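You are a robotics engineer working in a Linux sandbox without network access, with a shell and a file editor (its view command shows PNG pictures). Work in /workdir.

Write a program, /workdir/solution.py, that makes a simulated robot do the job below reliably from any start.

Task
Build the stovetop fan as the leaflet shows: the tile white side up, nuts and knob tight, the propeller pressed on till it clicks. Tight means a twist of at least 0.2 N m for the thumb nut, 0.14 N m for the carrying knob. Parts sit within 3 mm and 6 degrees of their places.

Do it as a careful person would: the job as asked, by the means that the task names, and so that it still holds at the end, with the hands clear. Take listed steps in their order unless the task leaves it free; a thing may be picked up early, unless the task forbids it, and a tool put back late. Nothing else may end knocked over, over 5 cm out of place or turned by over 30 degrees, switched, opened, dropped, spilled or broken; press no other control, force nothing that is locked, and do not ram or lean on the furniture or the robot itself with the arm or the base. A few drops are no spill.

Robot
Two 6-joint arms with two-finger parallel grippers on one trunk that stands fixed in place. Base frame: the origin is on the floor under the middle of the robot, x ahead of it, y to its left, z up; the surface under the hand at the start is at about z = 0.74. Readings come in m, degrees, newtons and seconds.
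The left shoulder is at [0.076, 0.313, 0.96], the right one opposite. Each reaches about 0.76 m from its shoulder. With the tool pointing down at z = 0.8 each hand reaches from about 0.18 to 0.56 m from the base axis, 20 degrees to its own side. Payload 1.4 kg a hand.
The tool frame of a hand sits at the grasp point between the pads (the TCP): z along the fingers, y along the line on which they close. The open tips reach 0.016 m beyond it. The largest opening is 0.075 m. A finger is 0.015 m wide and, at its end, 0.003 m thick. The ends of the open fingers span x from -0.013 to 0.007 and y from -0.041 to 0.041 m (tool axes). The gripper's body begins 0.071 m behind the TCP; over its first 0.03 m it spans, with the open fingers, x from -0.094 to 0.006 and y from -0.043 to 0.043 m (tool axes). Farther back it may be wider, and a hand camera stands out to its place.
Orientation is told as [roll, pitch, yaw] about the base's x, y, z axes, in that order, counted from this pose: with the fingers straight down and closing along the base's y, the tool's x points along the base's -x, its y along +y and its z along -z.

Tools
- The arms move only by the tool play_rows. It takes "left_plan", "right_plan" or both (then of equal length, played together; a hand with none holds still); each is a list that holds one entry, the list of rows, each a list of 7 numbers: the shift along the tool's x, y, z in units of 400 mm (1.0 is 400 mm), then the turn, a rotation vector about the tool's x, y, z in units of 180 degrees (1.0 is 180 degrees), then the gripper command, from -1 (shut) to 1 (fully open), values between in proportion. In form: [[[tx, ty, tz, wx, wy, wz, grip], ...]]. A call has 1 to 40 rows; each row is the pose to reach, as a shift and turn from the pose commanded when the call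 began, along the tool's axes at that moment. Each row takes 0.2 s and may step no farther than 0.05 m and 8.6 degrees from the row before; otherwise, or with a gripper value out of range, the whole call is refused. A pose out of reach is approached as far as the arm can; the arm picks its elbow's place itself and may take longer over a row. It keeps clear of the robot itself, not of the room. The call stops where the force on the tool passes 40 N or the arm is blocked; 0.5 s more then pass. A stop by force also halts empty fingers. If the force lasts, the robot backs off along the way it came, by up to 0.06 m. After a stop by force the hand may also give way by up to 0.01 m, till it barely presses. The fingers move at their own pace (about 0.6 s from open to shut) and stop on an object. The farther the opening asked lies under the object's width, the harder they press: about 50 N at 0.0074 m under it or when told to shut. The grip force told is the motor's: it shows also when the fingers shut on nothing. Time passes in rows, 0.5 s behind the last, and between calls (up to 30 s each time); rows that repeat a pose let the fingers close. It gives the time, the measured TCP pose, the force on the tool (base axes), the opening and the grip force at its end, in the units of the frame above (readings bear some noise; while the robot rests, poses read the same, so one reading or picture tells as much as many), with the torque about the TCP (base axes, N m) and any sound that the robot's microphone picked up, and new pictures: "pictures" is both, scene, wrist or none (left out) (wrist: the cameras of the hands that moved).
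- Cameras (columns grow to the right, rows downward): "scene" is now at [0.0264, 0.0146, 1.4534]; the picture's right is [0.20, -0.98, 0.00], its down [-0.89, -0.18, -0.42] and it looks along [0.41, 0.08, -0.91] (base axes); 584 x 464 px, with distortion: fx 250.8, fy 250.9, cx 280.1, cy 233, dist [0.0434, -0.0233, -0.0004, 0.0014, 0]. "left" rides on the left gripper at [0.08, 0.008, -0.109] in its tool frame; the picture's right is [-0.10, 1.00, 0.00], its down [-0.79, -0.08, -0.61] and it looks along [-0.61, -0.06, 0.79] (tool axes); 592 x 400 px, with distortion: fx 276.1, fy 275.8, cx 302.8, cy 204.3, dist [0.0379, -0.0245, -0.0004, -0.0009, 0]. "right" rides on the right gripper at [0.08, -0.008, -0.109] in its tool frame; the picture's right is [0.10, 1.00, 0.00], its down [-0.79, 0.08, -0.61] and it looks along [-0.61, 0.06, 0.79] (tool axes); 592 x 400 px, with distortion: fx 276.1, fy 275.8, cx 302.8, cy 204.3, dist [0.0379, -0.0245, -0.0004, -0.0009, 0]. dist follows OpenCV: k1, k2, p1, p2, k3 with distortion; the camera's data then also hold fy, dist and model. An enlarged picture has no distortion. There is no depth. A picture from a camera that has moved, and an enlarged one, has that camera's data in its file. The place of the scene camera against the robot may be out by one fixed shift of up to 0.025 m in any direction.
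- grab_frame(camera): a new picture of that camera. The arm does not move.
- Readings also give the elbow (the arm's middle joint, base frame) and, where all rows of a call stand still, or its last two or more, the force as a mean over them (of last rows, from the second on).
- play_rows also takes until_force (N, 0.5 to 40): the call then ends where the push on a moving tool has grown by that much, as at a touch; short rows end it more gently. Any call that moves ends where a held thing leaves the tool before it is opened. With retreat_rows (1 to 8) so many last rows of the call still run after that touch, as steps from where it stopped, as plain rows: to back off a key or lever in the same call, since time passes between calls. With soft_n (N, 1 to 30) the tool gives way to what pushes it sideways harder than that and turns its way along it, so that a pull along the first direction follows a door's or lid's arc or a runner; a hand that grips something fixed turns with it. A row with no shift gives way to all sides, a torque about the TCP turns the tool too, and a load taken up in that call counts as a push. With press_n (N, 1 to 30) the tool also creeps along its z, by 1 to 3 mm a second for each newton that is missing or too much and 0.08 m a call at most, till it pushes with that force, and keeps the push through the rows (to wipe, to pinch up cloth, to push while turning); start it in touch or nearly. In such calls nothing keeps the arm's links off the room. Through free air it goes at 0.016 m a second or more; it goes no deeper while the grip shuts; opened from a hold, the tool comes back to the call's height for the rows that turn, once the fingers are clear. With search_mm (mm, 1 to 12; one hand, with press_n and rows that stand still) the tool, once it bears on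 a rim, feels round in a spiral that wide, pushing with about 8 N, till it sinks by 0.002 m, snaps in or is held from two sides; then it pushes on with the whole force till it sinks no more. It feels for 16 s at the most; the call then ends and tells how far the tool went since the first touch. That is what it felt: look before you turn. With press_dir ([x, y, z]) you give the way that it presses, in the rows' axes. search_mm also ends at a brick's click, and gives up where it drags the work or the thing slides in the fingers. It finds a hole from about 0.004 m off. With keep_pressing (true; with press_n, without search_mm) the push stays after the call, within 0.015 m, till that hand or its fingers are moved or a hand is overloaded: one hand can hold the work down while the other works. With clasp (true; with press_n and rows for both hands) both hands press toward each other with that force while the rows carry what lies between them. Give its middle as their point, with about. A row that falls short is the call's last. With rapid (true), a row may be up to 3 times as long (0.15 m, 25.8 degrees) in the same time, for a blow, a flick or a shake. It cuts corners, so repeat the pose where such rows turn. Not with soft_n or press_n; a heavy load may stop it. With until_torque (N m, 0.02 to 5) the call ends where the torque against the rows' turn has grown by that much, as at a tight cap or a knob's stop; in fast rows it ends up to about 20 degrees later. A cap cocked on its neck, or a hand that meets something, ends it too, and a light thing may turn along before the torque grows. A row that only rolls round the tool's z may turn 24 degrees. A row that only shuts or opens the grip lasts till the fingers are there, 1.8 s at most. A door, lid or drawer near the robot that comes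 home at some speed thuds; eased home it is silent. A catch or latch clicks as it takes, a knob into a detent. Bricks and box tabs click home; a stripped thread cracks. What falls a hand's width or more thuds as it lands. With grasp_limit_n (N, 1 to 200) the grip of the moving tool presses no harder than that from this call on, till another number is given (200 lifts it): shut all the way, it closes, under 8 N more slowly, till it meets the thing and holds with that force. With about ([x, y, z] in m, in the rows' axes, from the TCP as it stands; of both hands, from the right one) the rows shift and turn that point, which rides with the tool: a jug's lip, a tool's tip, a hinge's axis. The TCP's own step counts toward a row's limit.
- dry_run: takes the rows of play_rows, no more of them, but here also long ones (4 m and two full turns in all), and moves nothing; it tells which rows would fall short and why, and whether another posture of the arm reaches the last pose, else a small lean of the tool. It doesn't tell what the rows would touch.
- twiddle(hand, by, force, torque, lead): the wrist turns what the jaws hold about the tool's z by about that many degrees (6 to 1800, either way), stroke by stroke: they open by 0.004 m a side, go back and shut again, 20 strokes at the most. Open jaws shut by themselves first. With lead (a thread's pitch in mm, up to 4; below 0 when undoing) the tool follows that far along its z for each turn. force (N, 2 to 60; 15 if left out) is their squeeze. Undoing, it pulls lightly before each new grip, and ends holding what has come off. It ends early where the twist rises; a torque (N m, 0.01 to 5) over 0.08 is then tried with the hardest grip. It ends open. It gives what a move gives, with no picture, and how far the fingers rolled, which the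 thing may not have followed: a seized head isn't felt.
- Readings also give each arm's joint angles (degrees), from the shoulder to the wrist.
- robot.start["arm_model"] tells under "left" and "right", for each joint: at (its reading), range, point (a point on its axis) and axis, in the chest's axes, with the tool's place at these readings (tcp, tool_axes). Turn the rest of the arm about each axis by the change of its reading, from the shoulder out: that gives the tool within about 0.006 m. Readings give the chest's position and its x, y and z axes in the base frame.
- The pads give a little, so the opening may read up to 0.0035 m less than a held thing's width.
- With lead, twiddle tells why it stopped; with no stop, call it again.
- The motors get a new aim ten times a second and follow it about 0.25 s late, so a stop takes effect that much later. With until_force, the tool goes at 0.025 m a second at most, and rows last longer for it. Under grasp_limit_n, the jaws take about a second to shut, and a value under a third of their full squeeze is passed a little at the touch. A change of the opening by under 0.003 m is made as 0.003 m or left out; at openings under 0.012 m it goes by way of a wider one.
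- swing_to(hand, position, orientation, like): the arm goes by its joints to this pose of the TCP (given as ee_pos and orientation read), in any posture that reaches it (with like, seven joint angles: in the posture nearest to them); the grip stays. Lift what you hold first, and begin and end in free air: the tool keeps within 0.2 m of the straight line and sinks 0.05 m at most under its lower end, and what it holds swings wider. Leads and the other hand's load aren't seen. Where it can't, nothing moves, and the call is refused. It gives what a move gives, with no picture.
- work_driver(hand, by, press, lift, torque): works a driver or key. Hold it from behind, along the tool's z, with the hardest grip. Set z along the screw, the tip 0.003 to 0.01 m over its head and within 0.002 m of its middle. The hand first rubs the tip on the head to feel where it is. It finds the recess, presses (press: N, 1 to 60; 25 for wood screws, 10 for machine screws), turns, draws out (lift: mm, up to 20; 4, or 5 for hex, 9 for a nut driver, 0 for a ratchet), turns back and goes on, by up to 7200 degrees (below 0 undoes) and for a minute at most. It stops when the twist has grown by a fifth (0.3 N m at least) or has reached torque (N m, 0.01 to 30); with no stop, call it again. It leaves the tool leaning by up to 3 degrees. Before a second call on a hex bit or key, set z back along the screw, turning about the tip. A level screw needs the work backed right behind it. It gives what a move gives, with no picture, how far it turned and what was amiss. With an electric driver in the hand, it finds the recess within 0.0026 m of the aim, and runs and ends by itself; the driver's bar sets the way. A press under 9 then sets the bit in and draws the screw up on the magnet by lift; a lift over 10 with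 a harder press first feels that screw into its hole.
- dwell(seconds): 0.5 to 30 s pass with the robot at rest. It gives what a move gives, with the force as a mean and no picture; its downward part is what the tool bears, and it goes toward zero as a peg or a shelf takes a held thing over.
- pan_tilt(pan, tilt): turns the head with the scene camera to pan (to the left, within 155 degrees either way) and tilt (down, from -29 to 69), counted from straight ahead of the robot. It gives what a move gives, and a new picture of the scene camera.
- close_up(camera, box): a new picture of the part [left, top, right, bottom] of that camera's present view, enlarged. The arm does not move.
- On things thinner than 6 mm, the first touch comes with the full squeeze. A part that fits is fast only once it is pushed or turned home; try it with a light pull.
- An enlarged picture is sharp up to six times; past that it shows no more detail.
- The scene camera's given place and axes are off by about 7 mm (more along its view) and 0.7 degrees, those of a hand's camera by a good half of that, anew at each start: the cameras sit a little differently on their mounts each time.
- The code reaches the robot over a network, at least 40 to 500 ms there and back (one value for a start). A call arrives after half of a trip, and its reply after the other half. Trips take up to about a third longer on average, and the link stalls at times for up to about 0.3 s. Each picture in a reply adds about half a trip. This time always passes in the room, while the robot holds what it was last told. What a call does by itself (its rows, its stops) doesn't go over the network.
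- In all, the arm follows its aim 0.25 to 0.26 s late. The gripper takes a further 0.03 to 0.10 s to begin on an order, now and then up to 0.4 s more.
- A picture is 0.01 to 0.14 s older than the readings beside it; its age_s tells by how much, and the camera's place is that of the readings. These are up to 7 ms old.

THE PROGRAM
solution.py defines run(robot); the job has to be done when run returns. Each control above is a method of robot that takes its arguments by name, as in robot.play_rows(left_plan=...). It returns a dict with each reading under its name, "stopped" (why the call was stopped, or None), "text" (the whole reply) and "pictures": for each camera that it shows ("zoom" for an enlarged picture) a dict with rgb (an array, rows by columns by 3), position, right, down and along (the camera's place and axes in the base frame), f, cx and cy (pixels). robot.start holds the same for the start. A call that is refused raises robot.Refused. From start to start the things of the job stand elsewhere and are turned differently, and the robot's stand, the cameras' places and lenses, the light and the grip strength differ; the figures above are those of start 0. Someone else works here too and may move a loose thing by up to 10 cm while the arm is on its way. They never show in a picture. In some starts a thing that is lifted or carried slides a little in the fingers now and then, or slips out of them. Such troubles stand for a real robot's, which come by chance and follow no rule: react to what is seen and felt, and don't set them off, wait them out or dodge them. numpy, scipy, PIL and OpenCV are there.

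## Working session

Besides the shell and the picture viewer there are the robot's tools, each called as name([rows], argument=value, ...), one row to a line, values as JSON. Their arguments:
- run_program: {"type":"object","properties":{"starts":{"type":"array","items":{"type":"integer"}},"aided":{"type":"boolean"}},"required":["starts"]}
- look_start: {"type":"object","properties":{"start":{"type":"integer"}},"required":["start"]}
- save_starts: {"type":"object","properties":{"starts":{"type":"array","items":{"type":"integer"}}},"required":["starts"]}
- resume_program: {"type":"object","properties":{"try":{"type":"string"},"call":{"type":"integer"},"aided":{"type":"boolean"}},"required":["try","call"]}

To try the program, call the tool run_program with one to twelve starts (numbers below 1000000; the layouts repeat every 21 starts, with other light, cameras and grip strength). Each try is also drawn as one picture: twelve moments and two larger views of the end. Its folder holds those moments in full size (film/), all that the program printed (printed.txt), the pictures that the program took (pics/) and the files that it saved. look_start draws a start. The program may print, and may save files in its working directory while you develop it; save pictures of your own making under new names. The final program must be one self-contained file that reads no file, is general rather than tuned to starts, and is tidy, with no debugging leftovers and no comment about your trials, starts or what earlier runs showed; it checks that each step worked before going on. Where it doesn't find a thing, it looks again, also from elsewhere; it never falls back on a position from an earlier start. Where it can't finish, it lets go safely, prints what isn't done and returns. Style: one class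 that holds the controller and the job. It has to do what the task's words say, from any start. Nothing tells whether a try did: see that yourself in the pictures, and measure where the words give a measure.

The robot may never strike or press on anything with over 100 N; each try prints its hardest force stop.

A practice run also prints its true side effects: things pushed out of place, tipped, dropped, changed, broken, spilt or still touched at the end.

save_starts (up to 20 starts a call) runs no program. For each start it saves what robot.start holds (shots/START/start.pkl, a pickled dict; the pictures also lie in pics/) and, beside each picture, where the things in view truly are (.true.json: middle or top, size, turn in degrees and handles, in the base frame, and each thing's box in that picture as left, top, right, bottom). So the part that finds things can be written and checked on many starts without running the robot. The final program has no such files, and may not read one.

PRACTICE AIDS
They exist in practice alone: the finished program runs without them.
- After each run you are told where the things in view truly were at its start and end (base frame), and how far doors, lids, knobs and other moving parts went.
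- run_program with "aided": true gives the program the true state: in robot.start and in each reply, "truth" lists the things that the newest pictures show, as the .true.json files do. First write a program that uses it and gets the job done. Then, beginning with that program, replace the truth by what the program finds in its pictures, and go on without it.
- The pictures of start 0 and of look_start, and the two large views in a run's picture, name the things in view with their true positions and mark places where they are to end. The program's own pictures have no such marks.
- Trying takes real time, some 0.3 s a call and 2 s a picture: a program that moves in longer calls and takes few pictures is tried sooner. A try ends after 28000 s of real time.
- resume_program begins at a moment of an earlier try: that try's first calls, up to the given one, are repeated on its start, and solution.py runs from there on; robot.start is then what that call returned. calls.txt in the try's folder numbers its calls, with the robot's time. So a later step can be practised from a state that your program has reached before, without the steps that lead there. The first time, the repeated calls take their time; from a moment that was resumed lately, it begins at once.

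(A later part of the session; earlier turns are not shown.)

```bash
cd /workdir; cat src/d_vision.py src/e_arms.py src/f_gripper.py
```

```text
# ---------------------------------------------------------------- seeing

def camera_pose(raw):
    pose = shift(*np.asarray(raw["position"]) * 1000)
    pose[:3, :3] = Rotation.from_matrix(np.array([raw["right"], raw["down"], raw["along"]], float).T).as_matrix()
    return pose


def make_picture(raw):
    """A picture without distortion, with its camera's pose."""
    rgb, f = np.ascontiguousarray(raw["rgb"]), raw["f"]
    if "dist" in raw:
        lens = np.array([[f, 0, raw["cx"]], [0, raw["fy"], raw["cy"]], [0, 0, 1]])
        ideal = np.array([[f, 0, raw["cx"]], [0, f, raw["cy"]], [0, 0, 1]])
        maps = cv2.initUndistortRectifyMap(lens, np.asarray(raw["dist"], float), None, ideal,
                                           rgb.shape[1::-1], cv2.CV_32FC1)
        rgb = cv2.remap(rgb, *maps, cv2.INTER_CUBIC, borderMode=cv2.BORDER_REPLICATE)
    return {"image": cv2.GaussianBlur(rgb.astype(np.float32), (0, 0), .8), "pose": camera_pose(raw), "f": f,
            "centre": np.array([raw["cx"], raw["cy"]]), "size": np.array(rgb.shape[1::-1])}


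def project(picture, points):
    local = apply(inv(picture["pose"]), points)
    depth = np.maximum(local[..., 2], 1.0)
    return picture["centre"] + picture["f"] * local[..., :2] / depth[..., None], depth


def sight_line(picture, pixel):
    local = np.r_[(np.asarray(pixel) - picture["centre"]) / picture["f"], 1]
    return unit(picture["pose"][:3, :3] @ local)


def visible_edges(shape, pose, picture, blockers=()):
    """The shape's edge points that the picture should show, with their outward image normals."""
    eye = apply(inv(pose), picture["pose"][:3, 3])
    view = unit(eye - shape["point"])
    facing1, facing2 = np.sum(view * shape["face1"], 1), np.sum(view * shape["face2"], 1)
    outline = (facing1 > 0) != (facing2 > 0)
    k = np.flatnonzero(outline | ((facing1 > 0) & (shape["crease"] > 0)))
    world = apply(pose, shape["point"][k])
    pixel, depth = project(picture, world)
    keep = (depth > 20) & np.all((pixel > 3) & (pixel < picture["size"] - 4), 1)
    keep[keep] = ~hidden(shape["point"][k[keep]], eye, shape["solids"], -.2)
    keep[keep] = ~hidden(world[keep], picture["pose"][:3, 3], blockers, 1.0)
    k, world, pixel, depth = k[keep], world[keep], pixel[keep], depth[keep]
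    along = project(picture, world + .1 * shape["tangent"][k] @ pose[:3, :3].T)[0] - pixel
    normal = unit(along[:, ::-1] * [1, -1])
    out = np.where(outline[k, None], shape["face1"][k] + shape["face2"][k], shape["face2"][k])
    outward = project(picture, world + .1 * out @ pose[:3, :3].T)[0] - pixel
    normal *= np.where(np.sum(normal * outward, 1) < 0, -1, 1)[:, None]
    foreshortening = np.minimum(1, np.linalg.norm(along, axis=1) * depth / (.1 * picture["f"]))
    weight = shape["weight"][k] * foreshortening * np.where(outline[k], 1, shape["crease"][k])
    return {"index": k, "point": shape["point"][k], "pixel": pixel, "normal": normal,
            "scale": picture["f"] / depth, "weight": weight, "outline": outline[k],
            "cue": shape["cue"][k] * outline[k, None]}


def edge_candidates(picture, edges, reach):
    """The strongest colour steps within reach (pixels) across each edge point: offsets and merits."""
    offsets = np.arange(-int(reach) - 2, int(reach) + 3, dtype=float)
    normal, profile = edges["normal"], 0
    for aside in (-3, -1.5, 0, 1.5, 3):
        spots = (edges["pixel"] + aside * normal[:, ::-1] * [1, -1])[:, None] + offsets[:, None] * normal[:, None]
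        profile = profile + cv2.remap(picture["image"], spots.astype(np.float32), None, cv2.INTER_LINEAR,
                                      borderMode=cv2.BORDER_REPLICATE) / 5
    step = np.linalg.norm(profile[:, 2:] - profile[:, :-2], axis=2)
    logs = np.log(profile + 12)
    against = np.einsum("nkc,nc->nk", logs[:, 2:] - logs[:, :-2], edges["cue"])[:, 1:-1] > .004
    left, middle, right = step[:, :-2], step[:, 1:-1], step[:, 2:]
    contrast = middle / (profile[:, 2:-2].mean(2) + 40)
    merit = contrast ** 2 / (contrast ** 2 + .07 ** 2) * (1 + np.minimum(contrast, 1)) / 2
    merit *= (middle >= left) & (middle > right) & ~against
    where = offsets[2:-2] + np.clip(.5 * (right - left) / np.maximum(2 * middle - left - right, 1e-6), -.5, .5)
    best = np.argsort(-merit, 1)[:, :4]
    return np.take_along_axis(where, best, 1), np.take_along_axis(merit, best, 1)


def match_edges(edges, pixel, spread):
    """How far across each edge its likely candidate lies, and how sure that is."""
    gaps = edges["offset"] - np.sum((pixel - edges["pixel"]) * edges["normal"], 1)[:, None]
    odds = edges["merit"] ** 1.5 * np.exp(-.5 * (gaps / spread[:, None]) ** 2)
    total = odds.sum(1)
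    return np.sum(odds * gaps, 1) / (total + 1e-12), total / (total + .06)


def edge_jacobian(picture, pose, edges):
    """How the edge points move across their edges (pixels) with a twist of the pose."""
    to_camera = inv(picture["pose"]) @ pose
    local = apply(to_camera, edges["point"])
    normal = edges["normal"]
    pull = np.c_[normal, -np.sum(normal * local[:, :2], 1) / local[:, 2]] * (picture["f"] / local[:, 2:])
    pull = pull @ to_camera[:3, :3]
    return np.c_[pull, np.cross(edges["point"], pull) * np.pi / 180]


def leeway(spreads, frame=np.eye(4)):
    """The stiffness that holds a fit at its expected pose: the spreads tell how far a frame that
    rides on the shape may shift and turn along its own axes."""
    axes = frame[:3, :3].T
    lever = axes @ np.cross(np.eye(3), frame[:3, 3]).T * np.pi / 180
    scaled = np.block([[axes, lever], [np.zeros((3, 3)), axes]]) / np.asarray(spreads, float)[:, None]
    return scaled.T @ scaled


def fit_pose(shape, pose, pictures, stiffness, blockers=(), reach=3.0, expected=None):
    """Draws the shape's edges onto those in the pictures. Gives the pose and the share of edges found."""
    expected = pose if expected is None else expected
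    quality = 0.0
    for spread in (reach / 2, reach / 4, reach / 8, 0, 0):
        seen = []
        for picture in pictures:
            edges = visible_edges(shape, pose, picture, blockers)
            if len(edges["index"]) >= 6:
                edges["spread"] = np.hypot(.6, max(spread, .15) * edges["scale"])
                edges["offset"], edges["merit"] = edge_candidates(picture, edges, 2 + 2.2 * edges["spread"].max())
                seen.append((picture, edges))
        if not seen:
            return pose, 0.0
        for _ in range(4):
            matrix, vector = stiffness.copy(), stiffness @ to_twist(inv(pose) @ expected)
            found = total = 0.0
            for picture, edges in seen:
                gap, trust = match_edges(edges, project(picture, apply(pose, edges["point"]))[0], edges["spread"])
                jacobian = edge_jacobian(picture, pose, edges)
                weight = .4 * trust * edges["weight"] / edges["spread"] ** 2
                matrix += jacobian.T @ (jacobian * weight[:, None])
                vector += jacobian.T @ (gap * weight)
                found += trust @ edges["weight"]
                total += edges["weight"].sum()
            pose = pose @ from_twist(np.linalg.solve(matrix, vector))
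            quality = found / (total + 3)
    return pose, quality


def slide_scores(shape, pose, picture, blockers, reach):
    """How well the shape's edges meet the picture's for shifts across the view of up to reach."""
    edges = visible_edges(shape, pose, picture, blockers)
    if len(edges["index"]) < 6:
        return []
    keep = np.unique(np.linspace(0, len(edges["index"]) - 1, 160).astype(int))
    edges = {name: value[keep] for name, value in edges.items()}
    scale = np.median(edges["scale"])
    stride = int(np.clip(round(reach * scale / 14), 2, 6))
    if ("slopes", stride) not in picture:
        logs = np.log(cv2.GaussianBlur(picture["image"], (0, 0), .55 * stride) + 25) * stride ** .7
        picture["slopes", stride] = np.stack([np.gradient(logs, axis=1), np.gradient(logs, axis=0)], 2)
    count = int(reach * scale / stride) + 1
    line = np.arange(-count, count + 1) * stride
    spots = np.rint(edges["pixel"]).astype(int)
    columns = np.clip(spots[:, 0, None, None] + line[None, None, :], 0, picture["size"][0] - 1)
    rows = np.clip(spots[:, 1, None, None] + line[None, :, None], 0, picture["size"][1] - 1)
    slopes = picture["slopes", stride][rows, columns]
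    normal = edges["normal"].astype(np.float32)[:, None, None, :, None]
    across = (slopes * normal).sum(3)
    along = (slopes * normal[:, :, :, ::-1] * np.float32([[1], [-1]])).sum(3)
    strength = np.maximum(0, np.linalg.norm(across, axis=3) - 1.5 * np.linalg.norm(along, axis=3))
    strength *= np.einsum("nrcj,nj->nrc", across, edges["cue"]) < .003
    scores = np.tensordot(edges["weight"], strength / (strength + .05), 1) / (edges["weight"].sum() + 3)
    peaks = np.argwhere(scores >= cv2.dilate(scores, np.ones((3, 3))))
    peaks = sorted(peaks, key=lambda peak: -scores[tuple(peak)])[:3]
    axes = picture["pose"][:3, :2]
    return [(scores[r, c], shift(*axes @ line[[c, r]] / scale) @ pose) for r, c in peaks]


def search_pose(shape, guesses, pictures, stiffness, blockers=(), reach=10.0, tries=4, level=None):
    """Finds the shape near one of the guessed poses: gives its pose and the share of edges found.
    With a level, the shape is expected at that height."""
    starts = [start for guess in guesses for start in slide_scores(shape, guess, pictures[0], blockers, reach)]
    starts.sort(key=lambda start: -start[0])
    fits = []
    for _, pose in starts[:tries]:
        if level is not None:
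            ray = pose[:3, 3] - pictures[0]["pose"][:3, 3]
            pose = shift(*ray * (level - pose[2, 3]) / min(ray[2], -1)) @ pose
        fits.append(fit_pose(shape, pose, pictures, stiffness, blockers))
    return max(fits, key=lambda fit: fit[1], default=(guesses[0], 0.0))


# ---------------------------------------------------------------- the table seen from above

MAP_CORNER = np.array([880, 640])
MAP_POINTS = np.dstack([*(MAP_CORNER[:, None, None] - np.mgrid[:680, :1280]), np.full((680, 1280), TABLE + 10)])


def table_map(pictures):
    """The pictures as one map, a pixel a millimetre, of red over green, green over blue and
    brightness, each counted from the table's colour."""
    colours = np.zeros(MAP_POINTS.shape, np.float32)
    for picture in pictures:
        pixels = project(picture, MAP_POINTS)[0].astype(np.float32)
        inside = np.all((pixels > 1) & (pixels < picture["size"] - 2), 2)
        colours[inside] = cv2.remap(picture["image"], pixels, None, cv2.INTER_LINEAR)[inside]
    logs = np.log(colours + 10)
    logs -= np.median(logs[200:, 200:-200], (0, 1))
    return np.dstack([logs[..., 0] - logs[..., 1], logs[..., 1] - logs[..., 2], logs[..., 1]])


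def largest_patch(mask):
    """The convex outline, in pixels, of a mask's largest patch."""
    outlines = cv2.findContours(mask.astype(np.uint8), cv2.RETR_EXTERNAL, cv2.CHAIN_APPROX_SIMPLE)[0]
    return cv2.convexHull(max(outlines, key=cv2.contourArea))[:, 0] if outlines else np.zeros((1, 2), np.int32)


def colour_spots(chart, allowed, colour, spread, size, count):
    """The points of the map round which a patch of that size best shows the colour."""
    likeness = np.exp(-.5 * np.sum(((chart - colour) / spread) ** 2, 2)) * allowed * (chart[..., 0] > .12)
    score = cv2.GaussianBlur(likeness.astype(np.float32), (0, 0), size / 3)
    spots = []
    for _ in range(count):
        row, column = np.unravel_index(np.argmax(score), score.shape)
        if score[row, column] > .04:
            spots.append((MAP_POINTS[row, column], score[row, column]))
        cv2.circle(score, (int(column), int(row)), int(size), 0, -1)
    return spots


def map_pixels(points, eye):
    """Where points show on the map that is made from pictures taken at the eye."""
    rays = points - eye
    flat = eye[:2] + rays[:, :2] * ((TABLE + 10 - eye[2]) / rays[:, 2:])
    return np.rint(MAP_CORNER - flat)[:, ::-1].astype(np.int32)
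# ---------------------------------------------------------------- the arms

SIDES = {"left": 1, "right": -1}
LOWEST = np.array([-145, -85, 5, -84, 6, -112])
HIGHEST = np.array([170, 115, 170, 84, 174, 112])
SCATTER = np.array([.09, .3, .13, .13, .09, .1])    # how far from the intended angle each joint stops
STIFFNESS = np.radians([80, 80, 80, 10, 10, 10])    # N m for each degree that a joint is short of its command
DOWN = turn(Y, 180)
OPEN = 75.0


def shoulder(side):
    return np.array([60, 300 * SIDES[side], 960.0])


def links(side, q):
    """The poses of upper arm, forearm, wrist, hand and tool at these joint angles."""
    sign = SIDES[side]
    upper = shift(*shoulder(side)) @ turn(Z, -sign * q[0]) @ shift(20) @ turn(Y, q[1])
    fore = upper @ shift(z=264) @ turn(Y, q[2] - 90)
    wrist = fore @ shift(245, 0, 60) @ turn(Y, q[3])
    hand = wrist @ shift(74) @ turn(Z, sign * (q[4] - 90))
    return upper, fore, wrist, hand, hand @ turn(X, -sign * q[5]) @ turn(Y, 90) @ shift(44, 0, 166.3)


def forward(side, q):
    return links(side, q)[-1]


def inverse(side, tool):
    """The joint angles for a pose of the tool; a pose too far away gives a straight elbow."""
    sign = SIDES[side]
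    hand = apply(tool, [-44, 0, -166.3]) - shoulder(side)
    axes = turn(Z, -heading(hand)) @ tool
    pitch = heading([axes[0, 2], -axes[2, 2]])
    swing = np.degrees(np.arcsin(np.clip(axes[1, 2], -1, 1)))
    roll = heading((turn(Z, -swing) @ turn(Y, -pitch) @ axes)[1:3, 1])
    out = np.hypot(*hand[:2]) - 20 - 74 * np.cos(np.radians(pitch))
    up = hand[2] + 74 * np.sin(np.radians(pitch))
    upper, fore = 264, np.hypot(245, 60)
    bend = np.arccos(np.clip((out ** 2 + up ** 2 - upper ** 2 - fore ** 2) / (2 * upper * fore), -1, 1))
    lean = heading([up, out]) - heading([upper + fore * np.cos(bend), fore * np.sin(bend)])
    elbow = np.degrees(bend) + heading([245, 60])
    return np.array([-sign * heading(hand), lean, elbow, pitch - lean - elbow + 90, 90 + sign * swing, -sign * roll])


def joint_margin(q):
    """How many degrees the joints are from their limits, a stretched elbow included."""
    return min(np.min(q - LOWEST), np.min(HIGHEST - q), q[2] - 24)


def play(q):
    """How far each joint trails its command, by friction; the wrist's grows with the weight on it."""
    return np.array([.43, 1.45, .9, .72 + .65 * abs(np.sin(np.radians(q[1:4].sum()))), .78, .82])


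def within_limits(q):
    return np.clip(q, np.maximum(LOWEST, [-180, -180, 18, -180, 0, -180]), HIGHEST)


def pointing(azimuth, tilt, lean=0.0):
    """A tool that points down, tilted toward the azimuth, with its camera on the other side."""
    return turn(Z, azimuth) @ turn(Y, -tilt) @ turn(X, lean) @ DOWN


def read_pose(reply, side):
    pose = shift(*np.asarray(reply[side + "_ee_pos"]) * 1000)
    pose[:3, :3] = Rotation.from_euler("xyz", reply[side + "_orientation"], degrees=True).as_matrix()
    return pose @ DOWN


def jacobian(side, q, point):
    """How a point of the tool shifts and turns along the tool's axes for a degree of each joint."""
    back = inv(forward(side, q) @ shift(*point))
    return np.array([to_twist(back @ forward(side, q + step / 10) @ shift(*point)) * 10 for step in np.eye(6)]).T
# ---------------------------------------------------------------- the gripper

FINGER = np.array([[16, -4.3, 2.8], [-11.2, -28.7, 7.6], [-30, -45.6, 15.4], [-40, -60, 19.7],
                   [-47, -90, 22.5], [-58, -90, 25]])    # along the tool's z: the far edge's x, the thickness
FLAT = 7.0    # the x of the fingers' flat side, which faces the camera
TIP = np.array([FLAT, 0, 16])
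BODY = np.array([[-44, 0, -115, 54], [-44, 0, -160, 46], [30, 0, -125, 18], [55, 0, -122, 18], [85, 0, -115, 24],
                 *[[x, y, -80, 12] for x in (-88, -66, -44, -22, 0) for y in (-37, -12, 12, 37)]], float)


def both_fingers(shape, opening):
    one = moved(shape, shift(y=opening / 2))
    return union(one, moved(one, np.diag([1.0, -1, 1, 1])))


def finger_outline(opening):
    """The edges of the fingers that the hand's own camera sees."""
    def line(a, b, face1, face2, count, weight=1):
        return edge_points(np.linspace(a, b, count + 2)[1:-1], unit(np.subtract(b, a)), face1, face2, weight, DARK)

    tip, heel = (FLAT, 0, 16), (-4.3, 0, 16)
    outer = [(FLAT, 2.8, 16), (FLAT, 7.6, -11.2), (FLAT, 21.7, -45)]
    inner = [heel, (-18.4, .1, 0), (-45.6, 2, -30)]
    return both_fingers(union(line(tip, outer[0], X, Z, 3, 4), line(tip, heel, -Y, Z, 5),
                              *[line(a, b, X, Y, 18) for a, b in zip(outer, outer[1:])],
                              *[line(a, b, -Y, -X, 16) for a, b in zip(inner, inner[1:])]), opening)


FINGER_SOLIDS = union(*[hull([(x, y, z) for z, far, thick in FINGER[k:k + 2] for x in (far, FLAT) for y in (0, thick)])
                        for k in range(len(FINGER) - 1)])


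def gripper_shape(opening):
    return union(both_fingers(FINGER_SOLIDS, opening), solid(rectangle(-94, 6, -43, 43), -200, -71),
                 solid(rectangle(6, 100, -20, 20), -135, -112))


def finger_points():
    points = []
    for z in np.linspace(16, -58, 12):
        far, thick = (np.interp(-z, -FINGER[:, 0], FINGER[:, k]) for k in (1, 2))
        points += [(x, y, z, 0) for x in np.linspace(far, FLAT, int((FLAT - far) / 12) + 2) for y in (0, thick)]
    return np.array(points)


FINGER_POINTS = finger_points()


def gripper_balls(opening):
    """Balls (x, y, z, radius) that stand for the gripper where room is checked."""
    finger = FINGER_POINTS + [0, opening / 2, 0, 0]
    return np.r_[finger, finger * [1, -1, 1, 1], BODY]


def part_balls(shape, pose):
    points = apply(pose, shape["point"][::max(1, len(shape["point"]) // 150)])
    return np.c_[points, np.zeros(len(points))]


def arm_balls(side, q, tool_balls):
    """The balls of the forearm, the wrist and the tool in the base frame."""
    _, fore, wrist, hand, tool = links(side, q)
    centres = [*apply(fore, [[x, 0, 60] for x in (90, 140, 190)]), wrist[:3, 3], hand[:3, 3]]
    return np.r_[np.c_[centres, np.full(5, 45)], np.c_[apply(tool, tool_balls[:, :3]), tool_balls[:, 3]]]


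def pack(solids):
    """The solids' planes in one array, with the row at which each solid begins."""
    return np.concatenate(solids), np.cumsum([0] + [len(planes) for planes in solids[:-1]])


def clearance(balls, packed):
    planes, starts = packed
    distances = np.maximum.reduceat(planes[:, :3] @ balls[:, :3].T + planes[:, 3:], starts)
    return float(np.min(distances - balls[:, 3]))


def gap(balls, others):
    return float(np.min(cdist(balls[:, :3], others[:, :3]) - balls[:, 3:] - others[:, 3]))


TABLE_TOP = np.array([[0, 0, 1, -TABLE]])
TRUNK = union(solid(rectangle(-90, 176, -460, 460), TABLE, 864), solid(circle(25, -40), TABLE, 1600),
              *[solid(circle(55, *shoulder(side)[:2]), TABLE, 990) for side in SIDES])


def leaflet_solids(outline):
    """The room that the leaflet takes, from its outline on the map: it leans back from its near edge."""
    corners = [(x + back, y, TABLE + up) for x, y in outline for back, up in ((0, 0), (50, 350))]
    return hull(np.array(corners))["solids"]
```

```bash
cd /workdir; cat src/k_motion.py src/l_looking.py
```

```text
SEEN = .45    # the share of a part's edges that must be found
SITES = {"right": standing(345, 20, -45), "left": standing(345, -20, 231)}    # the fan is built facing one arm
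ABEAM = {"right": 5, "left": 178}    # how it is turned between the arms for the propeller
SPOTS = np.array([(x, y) for x in range(260, 541, 40) for y in range(-480, 481, 40)
                  if 270 < np.hypot(x - 60, abs(y) - 300) < 545], float)    # where parts may be put down
DOUBTS = np.r_[np.tile([1.5, 1.5, 1.5, 2.5, 2.5, 4], 2), 15, 15, 15, .5, .5, .5]
THREAD, PITCH = 6.0, 1.0    # how far over its seat a nut or the knob meets the thread, and how far a turn takes it
SWEEP_STEP = 5
RESISTING = .21    # N m: above the twist that the wrist reads on a free thread
PRESS = 12.0    # N: what keeps the fan from turning on the table
TILTS = (0, 10, 20, 30, 35, 40, 45, 50, 55)


class Setback(Exception):
    """A move or a look did not work out."""


class FanBuilder:
    """Holds the controller and the job."""

    def __init__(self, robot):
        self.robot = robot
        self.random = np.random.default_rng(0)
        self.arms = {side: SimpleNamespace(side=side, offsets=np.zeros(6), opening=OPEN, load=None, looks=1,
                                           sag=np.zeros(6), moves=np.full(6, 2), strain=np.zeros(6)) for side in SIDES}
        self.note(robot.start)
        self.cameras = {name: make_picture(raw) for name, raw in robot.start["pictures"].items()}
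        for side, arm in self.arms.items():
            arm.aim = arm.q
            arm.mount = arm.told_mount = inv(arm.read) @ self.cameras[side]["pose"]
        self.head_error, self.head_doubt = np.eye(4), 20
        self.head = SimpleNamespace(side="scene")
        self.views, self.places, self.seats, self.viewers = [], [], {}, []
        self.parts = [SimpleNamespace(name=name, kind=kind, shape=kind.shape, pose=None, hand=None, fitted=False)
                      for name, kind in KINDS.items() for _ in range(2 if name in ("spacer", "nut") else 1)]
        self.foot, _, self.block, *_ = self.parts
        self.clutter = [np.array([[0, 0, 1, -TABLE - 120]])]

    # ------------------------------------------------------------ moving

    def call(self, tool, **arguments):
        reply = getattr(self.robot, tool)(**arguments)
        self.note(reply)
        return reply

    def note(self, reply):
        for side, arm in self.arms.items():
            if side + "_ee_pos" in reply:
                arm.read = read_pose(reply, side)
                arm.q = inverse(side, arm.read)
                arm.width = reply[side + "_width"] * 1000
                arm.force, arm.torque = np.array(reply[side + "_ft_force"]), np.array(reply[side + "_wrist_torque"])

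    def tool(self, arm, q=None):
        """Where the tool truly is at these joint readings."""
        q = arm.q if q is None else q
        return forward(arm.side, q + arm.offsets)

    def joints(self, arm, pose):
        """The joint readings at which the tool is truly at this pose."""
        return inverse(arm.side, pose) - arm.offsets

    def rows(self, arm, aims, openings):
        back = inv(forward(arm.side, arm.aim))
        return [[*map(float, to_twist(back @ forward(arm.side, aim)) / np.repeat([400, 180], 3)), opening / OPEN * 2 - 1]
                for aim, opening in zip(aims, openings)]

    def send(self, arm, aims, openings=None, **options):
        """Commands these joint angles, one set a row. Gives the reason if the arm was stopped."""
        openings = [arm.opening] * len(aims) if openings is None else openings
        for k in range(0, len(aims), 40):
            plan = {arm.side + "_plan": [self.rows(arm, aims[k:k + 40], openings[k:k + 40])]}
            reply = self.call("play_rows", **plan, **options)
            arm.aim, arm.opening = aims[k:k + 40][-1], openings[k:k + 40][-1]
            if any("out of reach" in name for name in reply):
                self.anchor(arm)
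                return "out of reach"
            if reply["stopped"]:
                arm.aim = arm.q
                return reply["stopped"]
        return None

    def insist(self, arm, aims, openings=None):
        reason = self.send(arm, aims, openings)
        if reason:
            raise Setback(f"the {arm.side} arm was stopped: {reason}")

    def lead(self, arm, path, pace, last=None, aim=None):
        """The aims that take the joints along a path in spite of their friction and sag."""
        def steps(a, b, share):
            twist = to_twist(inv(forward(arm.side, a)) @ forward(arm.side, b))
            size = max(np.linalg.norm(twist[:3]) / 40, np.linalg.norm(twist[3:]) / 7, np.abs(b - a).max() / 6)
            return int(size / share) + 1

        last, aims = (arm.q, [arm.aim]) if last is None else (last, [aim])
        for q in path:
            ahead = play(q) * np.sign(q - last) * (np.abs(q - last) > .02) - arm.sag + arm.strain
            for aim in within_limits(np.linspace(last, q, steps(last, q, pace) + 1)[1:] + ahead):
                aims += list(np.linspace(aims[-1], aim, steps(aims[-1], aim, 1) + 1)[1:])
            last = q
        return aims[1:]

    def follow(self, arm, path, pace=.7, free=True):
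        """Moves along a path of joint angles. What a move in free air ends off tells the sag."""
        start, before, aims = arm.q, [arm.q, *path][-2], self.lead(arm, path, pace)
        self.insist(arm, aims + [aims[-1]] * 2 + [within_limits(path[-1] - arm.sag + arm.strain)])
        if free and joint_margin(path[-1]) > 2 and path[-1][2] > 55:
            telling = (np.abs(path[-1] - before) > .2) | (np.abs(path[-1] - start) < .02)
            arm.moves = np.minimum(arm.moves, 1 if np.abs(path[-1] - start).max() > 25 else 2) + telling
            arm.sag = np.clip(arm.sag + (arm.q - path[-1]) * telling / np.maximum(arm.moves, 1), -3.5, 3.5)

    def line(self, arm, start, goal):
        twist = to_twist(inv(start) @ goal)
        count = int(max(np.linalg.norm(twist[:3]) / 15, np.linalg.norm(twist[3:]) / 8)) + 1
        return [self.joints(arm, blend(start, goal, (k + 1) / count)) for k in range(count)]

    def slide(self, arm, goal, pace=.4, free=True):
        """Moves the tool along a straight line."""
        self.follow(arm, self.line(arm, self.tool(arm), goal), pace, free)

    def nudge(self, arm, goal, point, weights, free=True, movable=1):
        """A small correction with those joints that do more good than their scatter does harm. The
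        weights tell how much shifts and turns at that point of the tool matter, in the base's axes."""
        now = self.tool(arm) @ shift(*point)
        axes = weights @ np.kron(np.eye(2), now[:3, :3])
        error = axes @ to_twist(inv(now) @ goal @ shift(*point))
        effect = axes @ jacobian(arm.side, arm.q + arm.offsets, point) * movable
        choices = []
        for used in list(map(np.array, itertools.product((False, True), repeat=6)))[1:]:
            step = np.linalg.lstsq(effect * used, error, rcond=None)[0] * used
            choices.append((np.sum((error - effect @ step) ** 2) + np.sum((effect * used * SCATTER) ** 2), step))
        self.follow(arm, [arm.q + min(choices, key=lambda choice: choice[0])[1]], .4, free)

    def bear(self, arm, force, point):
        """From its next move on, the arm aims beyond its path so as to push with that force at a point of its tool."""
        levers = jacobian(arm.side, arm.q + arm.offsets, point)[:3].T * 180 / np.pi / 1000
        arm.strain = levers @ (force @ self.tool(arm)[:3, :3]) / STIFFNESS

    def grip(self, arm, opening):
        self.send(arm, [arm.aim], [opening])

    def ease(self, arm):
        """Takes the strain off the arm."""
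        arm.strain = np.zeros(6)
        self.send(arm, self.lead(arm, [arm.q], 1))

    def let_go(self, arm, opening):
        self.ease(arm)
        self.grip(arm, opening)

    def obstacles(self, without=(), margin=0, arm=None):
        """The table and, grown by the margin, what stands on it; for an arm, also the other hand."""
        solids = [*TRUNK["solids"], *self.clutter]
        for part in self.parts:
            if part.pose is not None and part.hand is None and not any(part is other for other in without):
                solids += [planes @ inv(part.pose) for planes in part.shape["solids"]]
        if arm is not None:
            solids += moved(gripper_shape(self.other(arm).width), self.tool(self.other(arm)))["solids"]
        return pack([TABLE_TOP] + [planes - [0, 0, 0, margin] for planes in solids])

    def other(self, arm):
        return self.arms["left" if arm.side == "right" else "right"]

    def balls(self, arm):
        balls = gripper_balls(max(arm.width, arm.opening))
        return balls if arm.load is None else np.r_[balls, part_balls(arm.load.shape, arm.load.in_hand)]

    def room(self, arm, q, balls, obstacles):
        return clearance(arm_balls(arm.side, q + arm.offsets, balls), obstacles)

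    def route(self, arm, start, goal):
        """Joint angles by way of which the arm gets from start to goal without touching anything."""
        balls, obstacles = self.balls(arm), self.obstacles(arm=arm)
        ends = [self.room(arm, q, balls, obstacles) - 2 for q in (start, goal)]

        def is_free(path, spare):
            for a, b in zip(path, path[1:]):
                for q in np.linspace(a, b, int(np.abs(b - a).max() / 2.5) + 2):
                    needed = min(spare, *(room + spare / 50 * np.abs(q - end).max()
                                          for room, end in zip(ends, (start, goal))))
                    if joint_margin(q) < -3 or self.room(arm, q, balls, obstacles) < needed:
                        return False
            return True

        for attempt in range(300):
            vias = []
            for end in (start, goal):
                up, back = self.random.random(2) * min(250, 6 * attempt)
                tool = forward(arm.side, end)
                inward = unit((shoulder(arm.side) - tool[:3, 3]) * [1, 1, 0])
                vias.append(np.clip(inverse(arm.side, shift(*Z * up + inward * back / 2) @ tool), LOWEST, HIGHEST))
            if attempt > 60 and attempt % 2:
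                vias.insert(1, np.clip(np.mean(vias, 0) + self.random.normal(0, 20, 6), LOWEST, HIGHEST))
            if is_free([start, *vias, goal], np.interp(attempt, (80, 250), (22, 5))):
                return [*vias, goal] if attempt else [goal]
        raise Setback(f"the {arm.side} arm finds no free way")

    def travel(self, arm, goal):
        self.follow(arm, self.route(arm, arm.q, self.joints(arm, goal)), .5 if arm.load else .8)

    def anchor(self, arm):
        """In free air: commands the present pose anew, so that the command is known again."""
        pose = forward(arm.side, arm.q)
        orientation = Rotation.from_matrix((pose @ DOWN)[:3, :3]).as_euler("xyz", degrees=True)
        arm.aim = arm.q
        try:
            self.call("swing_to", hand=arm.side, position=list(pose[:3, 3] / 1000), orientation=list(orientation))
        except self.robot.Refused:
            pass

    def park(self, arm):
        sign = SIDES[arm.side]
        goal = shift(170, 490 * sign, 950) @ pointing(60 * sign, 10)
        if np.abs(self.joints(arm, goal) - arm.q).max() > 8:
            self.travel(arm, goal)
    # ------------------------------------------------------------ looking

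    def camera(self, name):
        """That camera's whole view as it is now, without a new picture."""
        if name == "scene":
            return dict(self.cameras[name], pose=self.cameras[name]["pose"] @ self.head_error)
        return dict(self.cameras[name], pose=self.tool(self.arms[name]) @ self.arms[name].mount)

    def zoom(self, name, points, margin):
        """An enlarged picture of these points and of a margin round them."""
        view = self.camera(name)
        pixels, depth = project(view, points)
        size, spare = view["size"], (margin * view["f"] / depth)[:, None]
        low, high = np.clip((pixels - spare).min(0), 0, size), np.clip((pixels + spare).max(0), 0, size)
        half = size * np.clip(np.max((high - low) / size), 1 / 6, .98) / 2
        middle = np.clip((low + high) / 2, half, size - half)
        reply = self.call("close_up", camera=name, box=[int(v) for v in (*(middle - half), *(middle + half))])
        picture = make_picture(reply["pictures"]["zoom"])
        if name in self.arms:    # the camera's given pose tells the joint angles with less noise than the readings
            arm = self.arms[name]
            arm.looks += 1
            arm.told_mount = blend(arm.told_mount, inv(arm.read) @ picture["pose"], 1 / min(arm.looks, 12))
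            arm.q = inverse(name, picture["pose"] @ inv(arm.told_mount))
        return dict(picture, pose=self.camera(name)["pose"])

    def blockers(self, without=()):
        """The solids that may hide something."""
        solids = TRUNK["solids"][:1]
        for arm in self.arms.values():
            solids += moved(gripper_shape(arm.width), self.tool(arm))["solids"][:-1]
        for part in self.parts:
            if part.pose is not None and not any(part is other for other in without):
                pose = part.pose if part.hand is None else self.tool(part.hand) @ part.in_hand
                solids += [planes @ inv(pose) for planes in part.shape["solids"]]
        return solids

    def find_mount(self, arm):
        """Finds where the hand's camera truly sits from the outline of the fingers."""
        for azimuth in (0, -30, 30):
            self.travel(arm, shift(200, 300 * SIDES[arm.side], 950) @ pointing(azimuth, 10))
            self.grip(arm, 50)
            outline, tool = finger_outline(arm.width), self.tool(arm)
            picture = self.zoom(arm.side, apply(tool, outline["point"]), 10)
            guesses = [tool @ shift(*arm.mount[:3, 2] * depth) for depth in range(-18, 19, 6)]
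            pose, quality = search_pose(outline, guesses, [picture], leeway([8, 8, 8, .15, .15, .15]), reach=12)
            if quality > .6:
                arm.mount = inv(pose) @ picture["pose"]
                return
        raise Setback(f"the {arm.side} camera does not show the fingers")

    def viewpoint(self, arm, point, swing, tilt, nearest):
        """A free pose from which the hand's camera looks at the point, or None."""
        balls, obstacles = self.balls(arm), self.obstacles(arm=arm)
        azimuth = heading(point - shoulder(arm.side)) + swing
        for distance, more in itertools.product(np.arange(nearest, 420, 30), (0, 10, 20, 30)):
            pose = shift(*point) @ pointing(azimuth, tilt + more) @ shift(*-apply(arm.mount, [0, 0, distance]))
            q = self.joints(arm, pose)
            if joint_margin(q) > 2 and self.room(arm, q, balls, obstacles) > 30:
                return pose
        return None

    def survey(self):
        """Parks the arms and finds the loose parts and the leaflet with the scene camera."""
        for arm in self.arms.values():
            self.park(arm)
        corners = [[[x + dx, y + dy, TABLE] for dx in (0, 340) for dy in (0, 320)]
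                   for x in (200, 540) for y in range(-640, 640, 320)]
        chart = table_map([self.zoom("scene", np.array(points), 8) for points in corners])
        eye = self.camera("scene")["pose"][:3, 3]
        allowed = cv2.fillConvexPoly(np.zeros(chart.shape[:2], np.uint8), largest_patch(chart[..., 0] < .1), 1)
        sheet = largest_patch((chart[..., 0] > .12) & (chart[..., 2] > .2) & (allowed > 0))
        self.clutter = []
        if cv2.contourArea(sheet) > 100 ** 2:
            cv2.fillConvexPoly(allowed, sheet, 0)
            self.clutter = leaflet_solids(MAP_CORNER - sheet[:, ::-1])
        allowed = cv2.erode(allowed, np.ones((9, 9)))
        before = [part.pose for part in self.parts]
        for part in self.parts:
            part.pose = part.pose if part.fitted else None
        for part in self.parts:
            if not part.fitted:
                part.pose = self.spot(part, chart, allowed, eye)
            if part.pose is not None:
                outline = cv2.convexHull(map_pixels(apply(part.pose, part.shape["point"]), eye))
                cover = cv2.fillConvexPoly(np.zeros_like(allowed), outline, 1)
                allowed[cv2.dilate(cover, np.ones((7, 7))) > 0] = 0
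        for part in self.parts:    # what does not show now may be hidden where it last was
            found = [other.pose[:2, 3] for other in self.parts if other.pose is not None and other.name == part.name]
            for pose, other in zip(before, self.parts):
                if part.pose is None and pose is not None and other.name == part.name:
                    part.pose = pose if all(np.linalg.norm(pose[:2, 3] - spot) > 15 for spot in found) else None

    def spot(self, part, chart, allowed, eye):
        """Tries the likeliest patches of the map for the part: gives its pose, or None."""
        kind, best = part.kind, (.42, None)
        for point, _ in colour_spots(chart, allowed, kind.colour, kind.spread, kind.size, 4):
            point = eye + (point - eye) * (TABLE + kind.middle[2] - eye[2]) / (point[2] - eye[2])
            picture = self.zoom("scene", point[None], kind.size + 20)
            guesses = [shift(*point) @ turn(Z, yaw) @ shift(*-kind.middle)
                       for yaw in np.arange(0, max(kind.period, 1), 8 if kind.size > 50 else 12)]
            pose, quality = search_pose(part.shape, guesses, [picture], leeway([50, 50, self.head_doubt, .5, .5, 10]),
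                                        self.blockers([part]), reach=8 + kind.size / 4, tries=8, level=TABLE)
            best = max(best, (quality, pose), key=lambda fit: fit[0])
            if quality > .66:
                break
        return best[1]

    def sight(self, part, name, reach, stiffness=None):
        """Looks at a standing part and notes its pose. Gives the picture if the part showed in it."""
        picture = self.zoom(name, apply(part.pose, part.shape["point"]), reach + 3)
        stiffness = leeway([30, 30, 2.5, .7, .7, 10 if part.kind.period else .01]) if stiffness is None else stiffness
        yaws = np.linspace(-1, 1, 2 * int(reach / 8) + 1) * reach / 3 if part.kind.period and reach >= 8 else [0]
        guesses = [part.pose @ turn(Z, yaw) for yaw in yaws]
        pose, quality = search_pose(part.shape, guesses, [picture], stiffness, self.blockers([part]), reach, 5,
                                    part.pose[2, 3])
        if quality < SEEN:
            return None
        part.pose = pose
        return picture

    def find_front(self, block):
        """Only its pocket tells the block's front from its back: looks for that till it is sure."""
        arms = sorted(self.arms.values(), key=lambda arm: np.linalg.norm(block.pose[:3, 3] - shoulder(arm.side)))
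        evidence = 0
        for arm, swing in itertools.product(arms, (0, -40, 40)):
            tool = self.viewpoint(arm, apply(block.pose, block.kind.middle), swing, 10, 200)
            if tool is not None and abs(evidence) < 8:
                self.park(self.other(arm))
                self.travel(arm, tool)
                picture = self.sight(block, arm.side, 22)
                if picture is None:
                    raise Setback("the block is not where it was")
                for sign, yaw in ((1, 0), (-1, 180)):
                    evidence += sign * pocket_evidence(block.shape, block.pose @ turn(Z, yaw), picture, self.blockers([block]))
        block.pose = block.pose @ turn(Z, 180 * (evidence < 0))

    def calibrate(self):
        """Looks at the foot with all cameras, and works out by how much the joint readings and the
        scene camera's given pose are off."""
        foot, place = self.foot, len(self.places)
        free = leeway([50, 50, 50, 5, 5, 10])
        if self.sight(foot, "scene", 15, leeway([50, 50, 50, 1, 1, 10])):
            self.views.append((place, None, self.cameras["scene"]["pose"], inv(self.camera("scene")["pose"]) @ foot.pose))
        self.places.append(foot.pose[:, :])
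        self.adjust()
        for arm in self.arms.values():
            seen = 0
            for swing, tilt in ((0, 0), (-40, 0), (40, 0), (0, 25), (-30, 20), (30, 20)):
                pose = self.viewpoint(arm, apply(foot.pose, foot.kind.middle), swing, tilt, 240)
                if pose is None or seen >= (2 if place else 4):
                    continue
                self.travel(arm, pose)
                if self.sight(foot, arm.side, 12 if seen or place else 45, free):
                    self.views.append((place, arm, arm.q, inv(self.camera(arm.side)["pose"]) @ foot.pose))
                    self.adjust()
                    seen += 1
            self.park(arm)

    def adjust(self):
        """Fits the joints' offsets, the scene camera's error and the foot's places to all views."""
        def unpack(values):
            self.arms["left"].offsets, self.arms["right"].offsets = values[:6], values[6:12]
            self.head_error = from_twist(values[12:18])
            return [standing(*place) for place in values[18:].reshape(-1, 3)]

        def misfit(values):
            places, misses = unpack(values), [values[:18] / DOUBTS]
            for place, arm, reading, seen in self.views:
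                camera = reading @ self.head_error if arm is None else self.tool(arm, reading) @ arm.mount
                spread = [1.5, 1.5, 4, 1, 1, .4] if arm is None else [1, 1, 1, .35, .35, .3]
                misses.append(to_twist(inv(places[place]) @ camera @ seen) / spread)
            return np.concatenate(misses)

        guess = np.r_[np.zeros(18), np.ravel([[*pose[:2, 3], heading(pose[:3, 0])] for pose in self.places])]
        self.places = unpack(least_squares(misfit, guess, loss="soft_l1", f_scale=2).x)
        self.foot.pose, self.head_doubt = self.places[-1], 4
```

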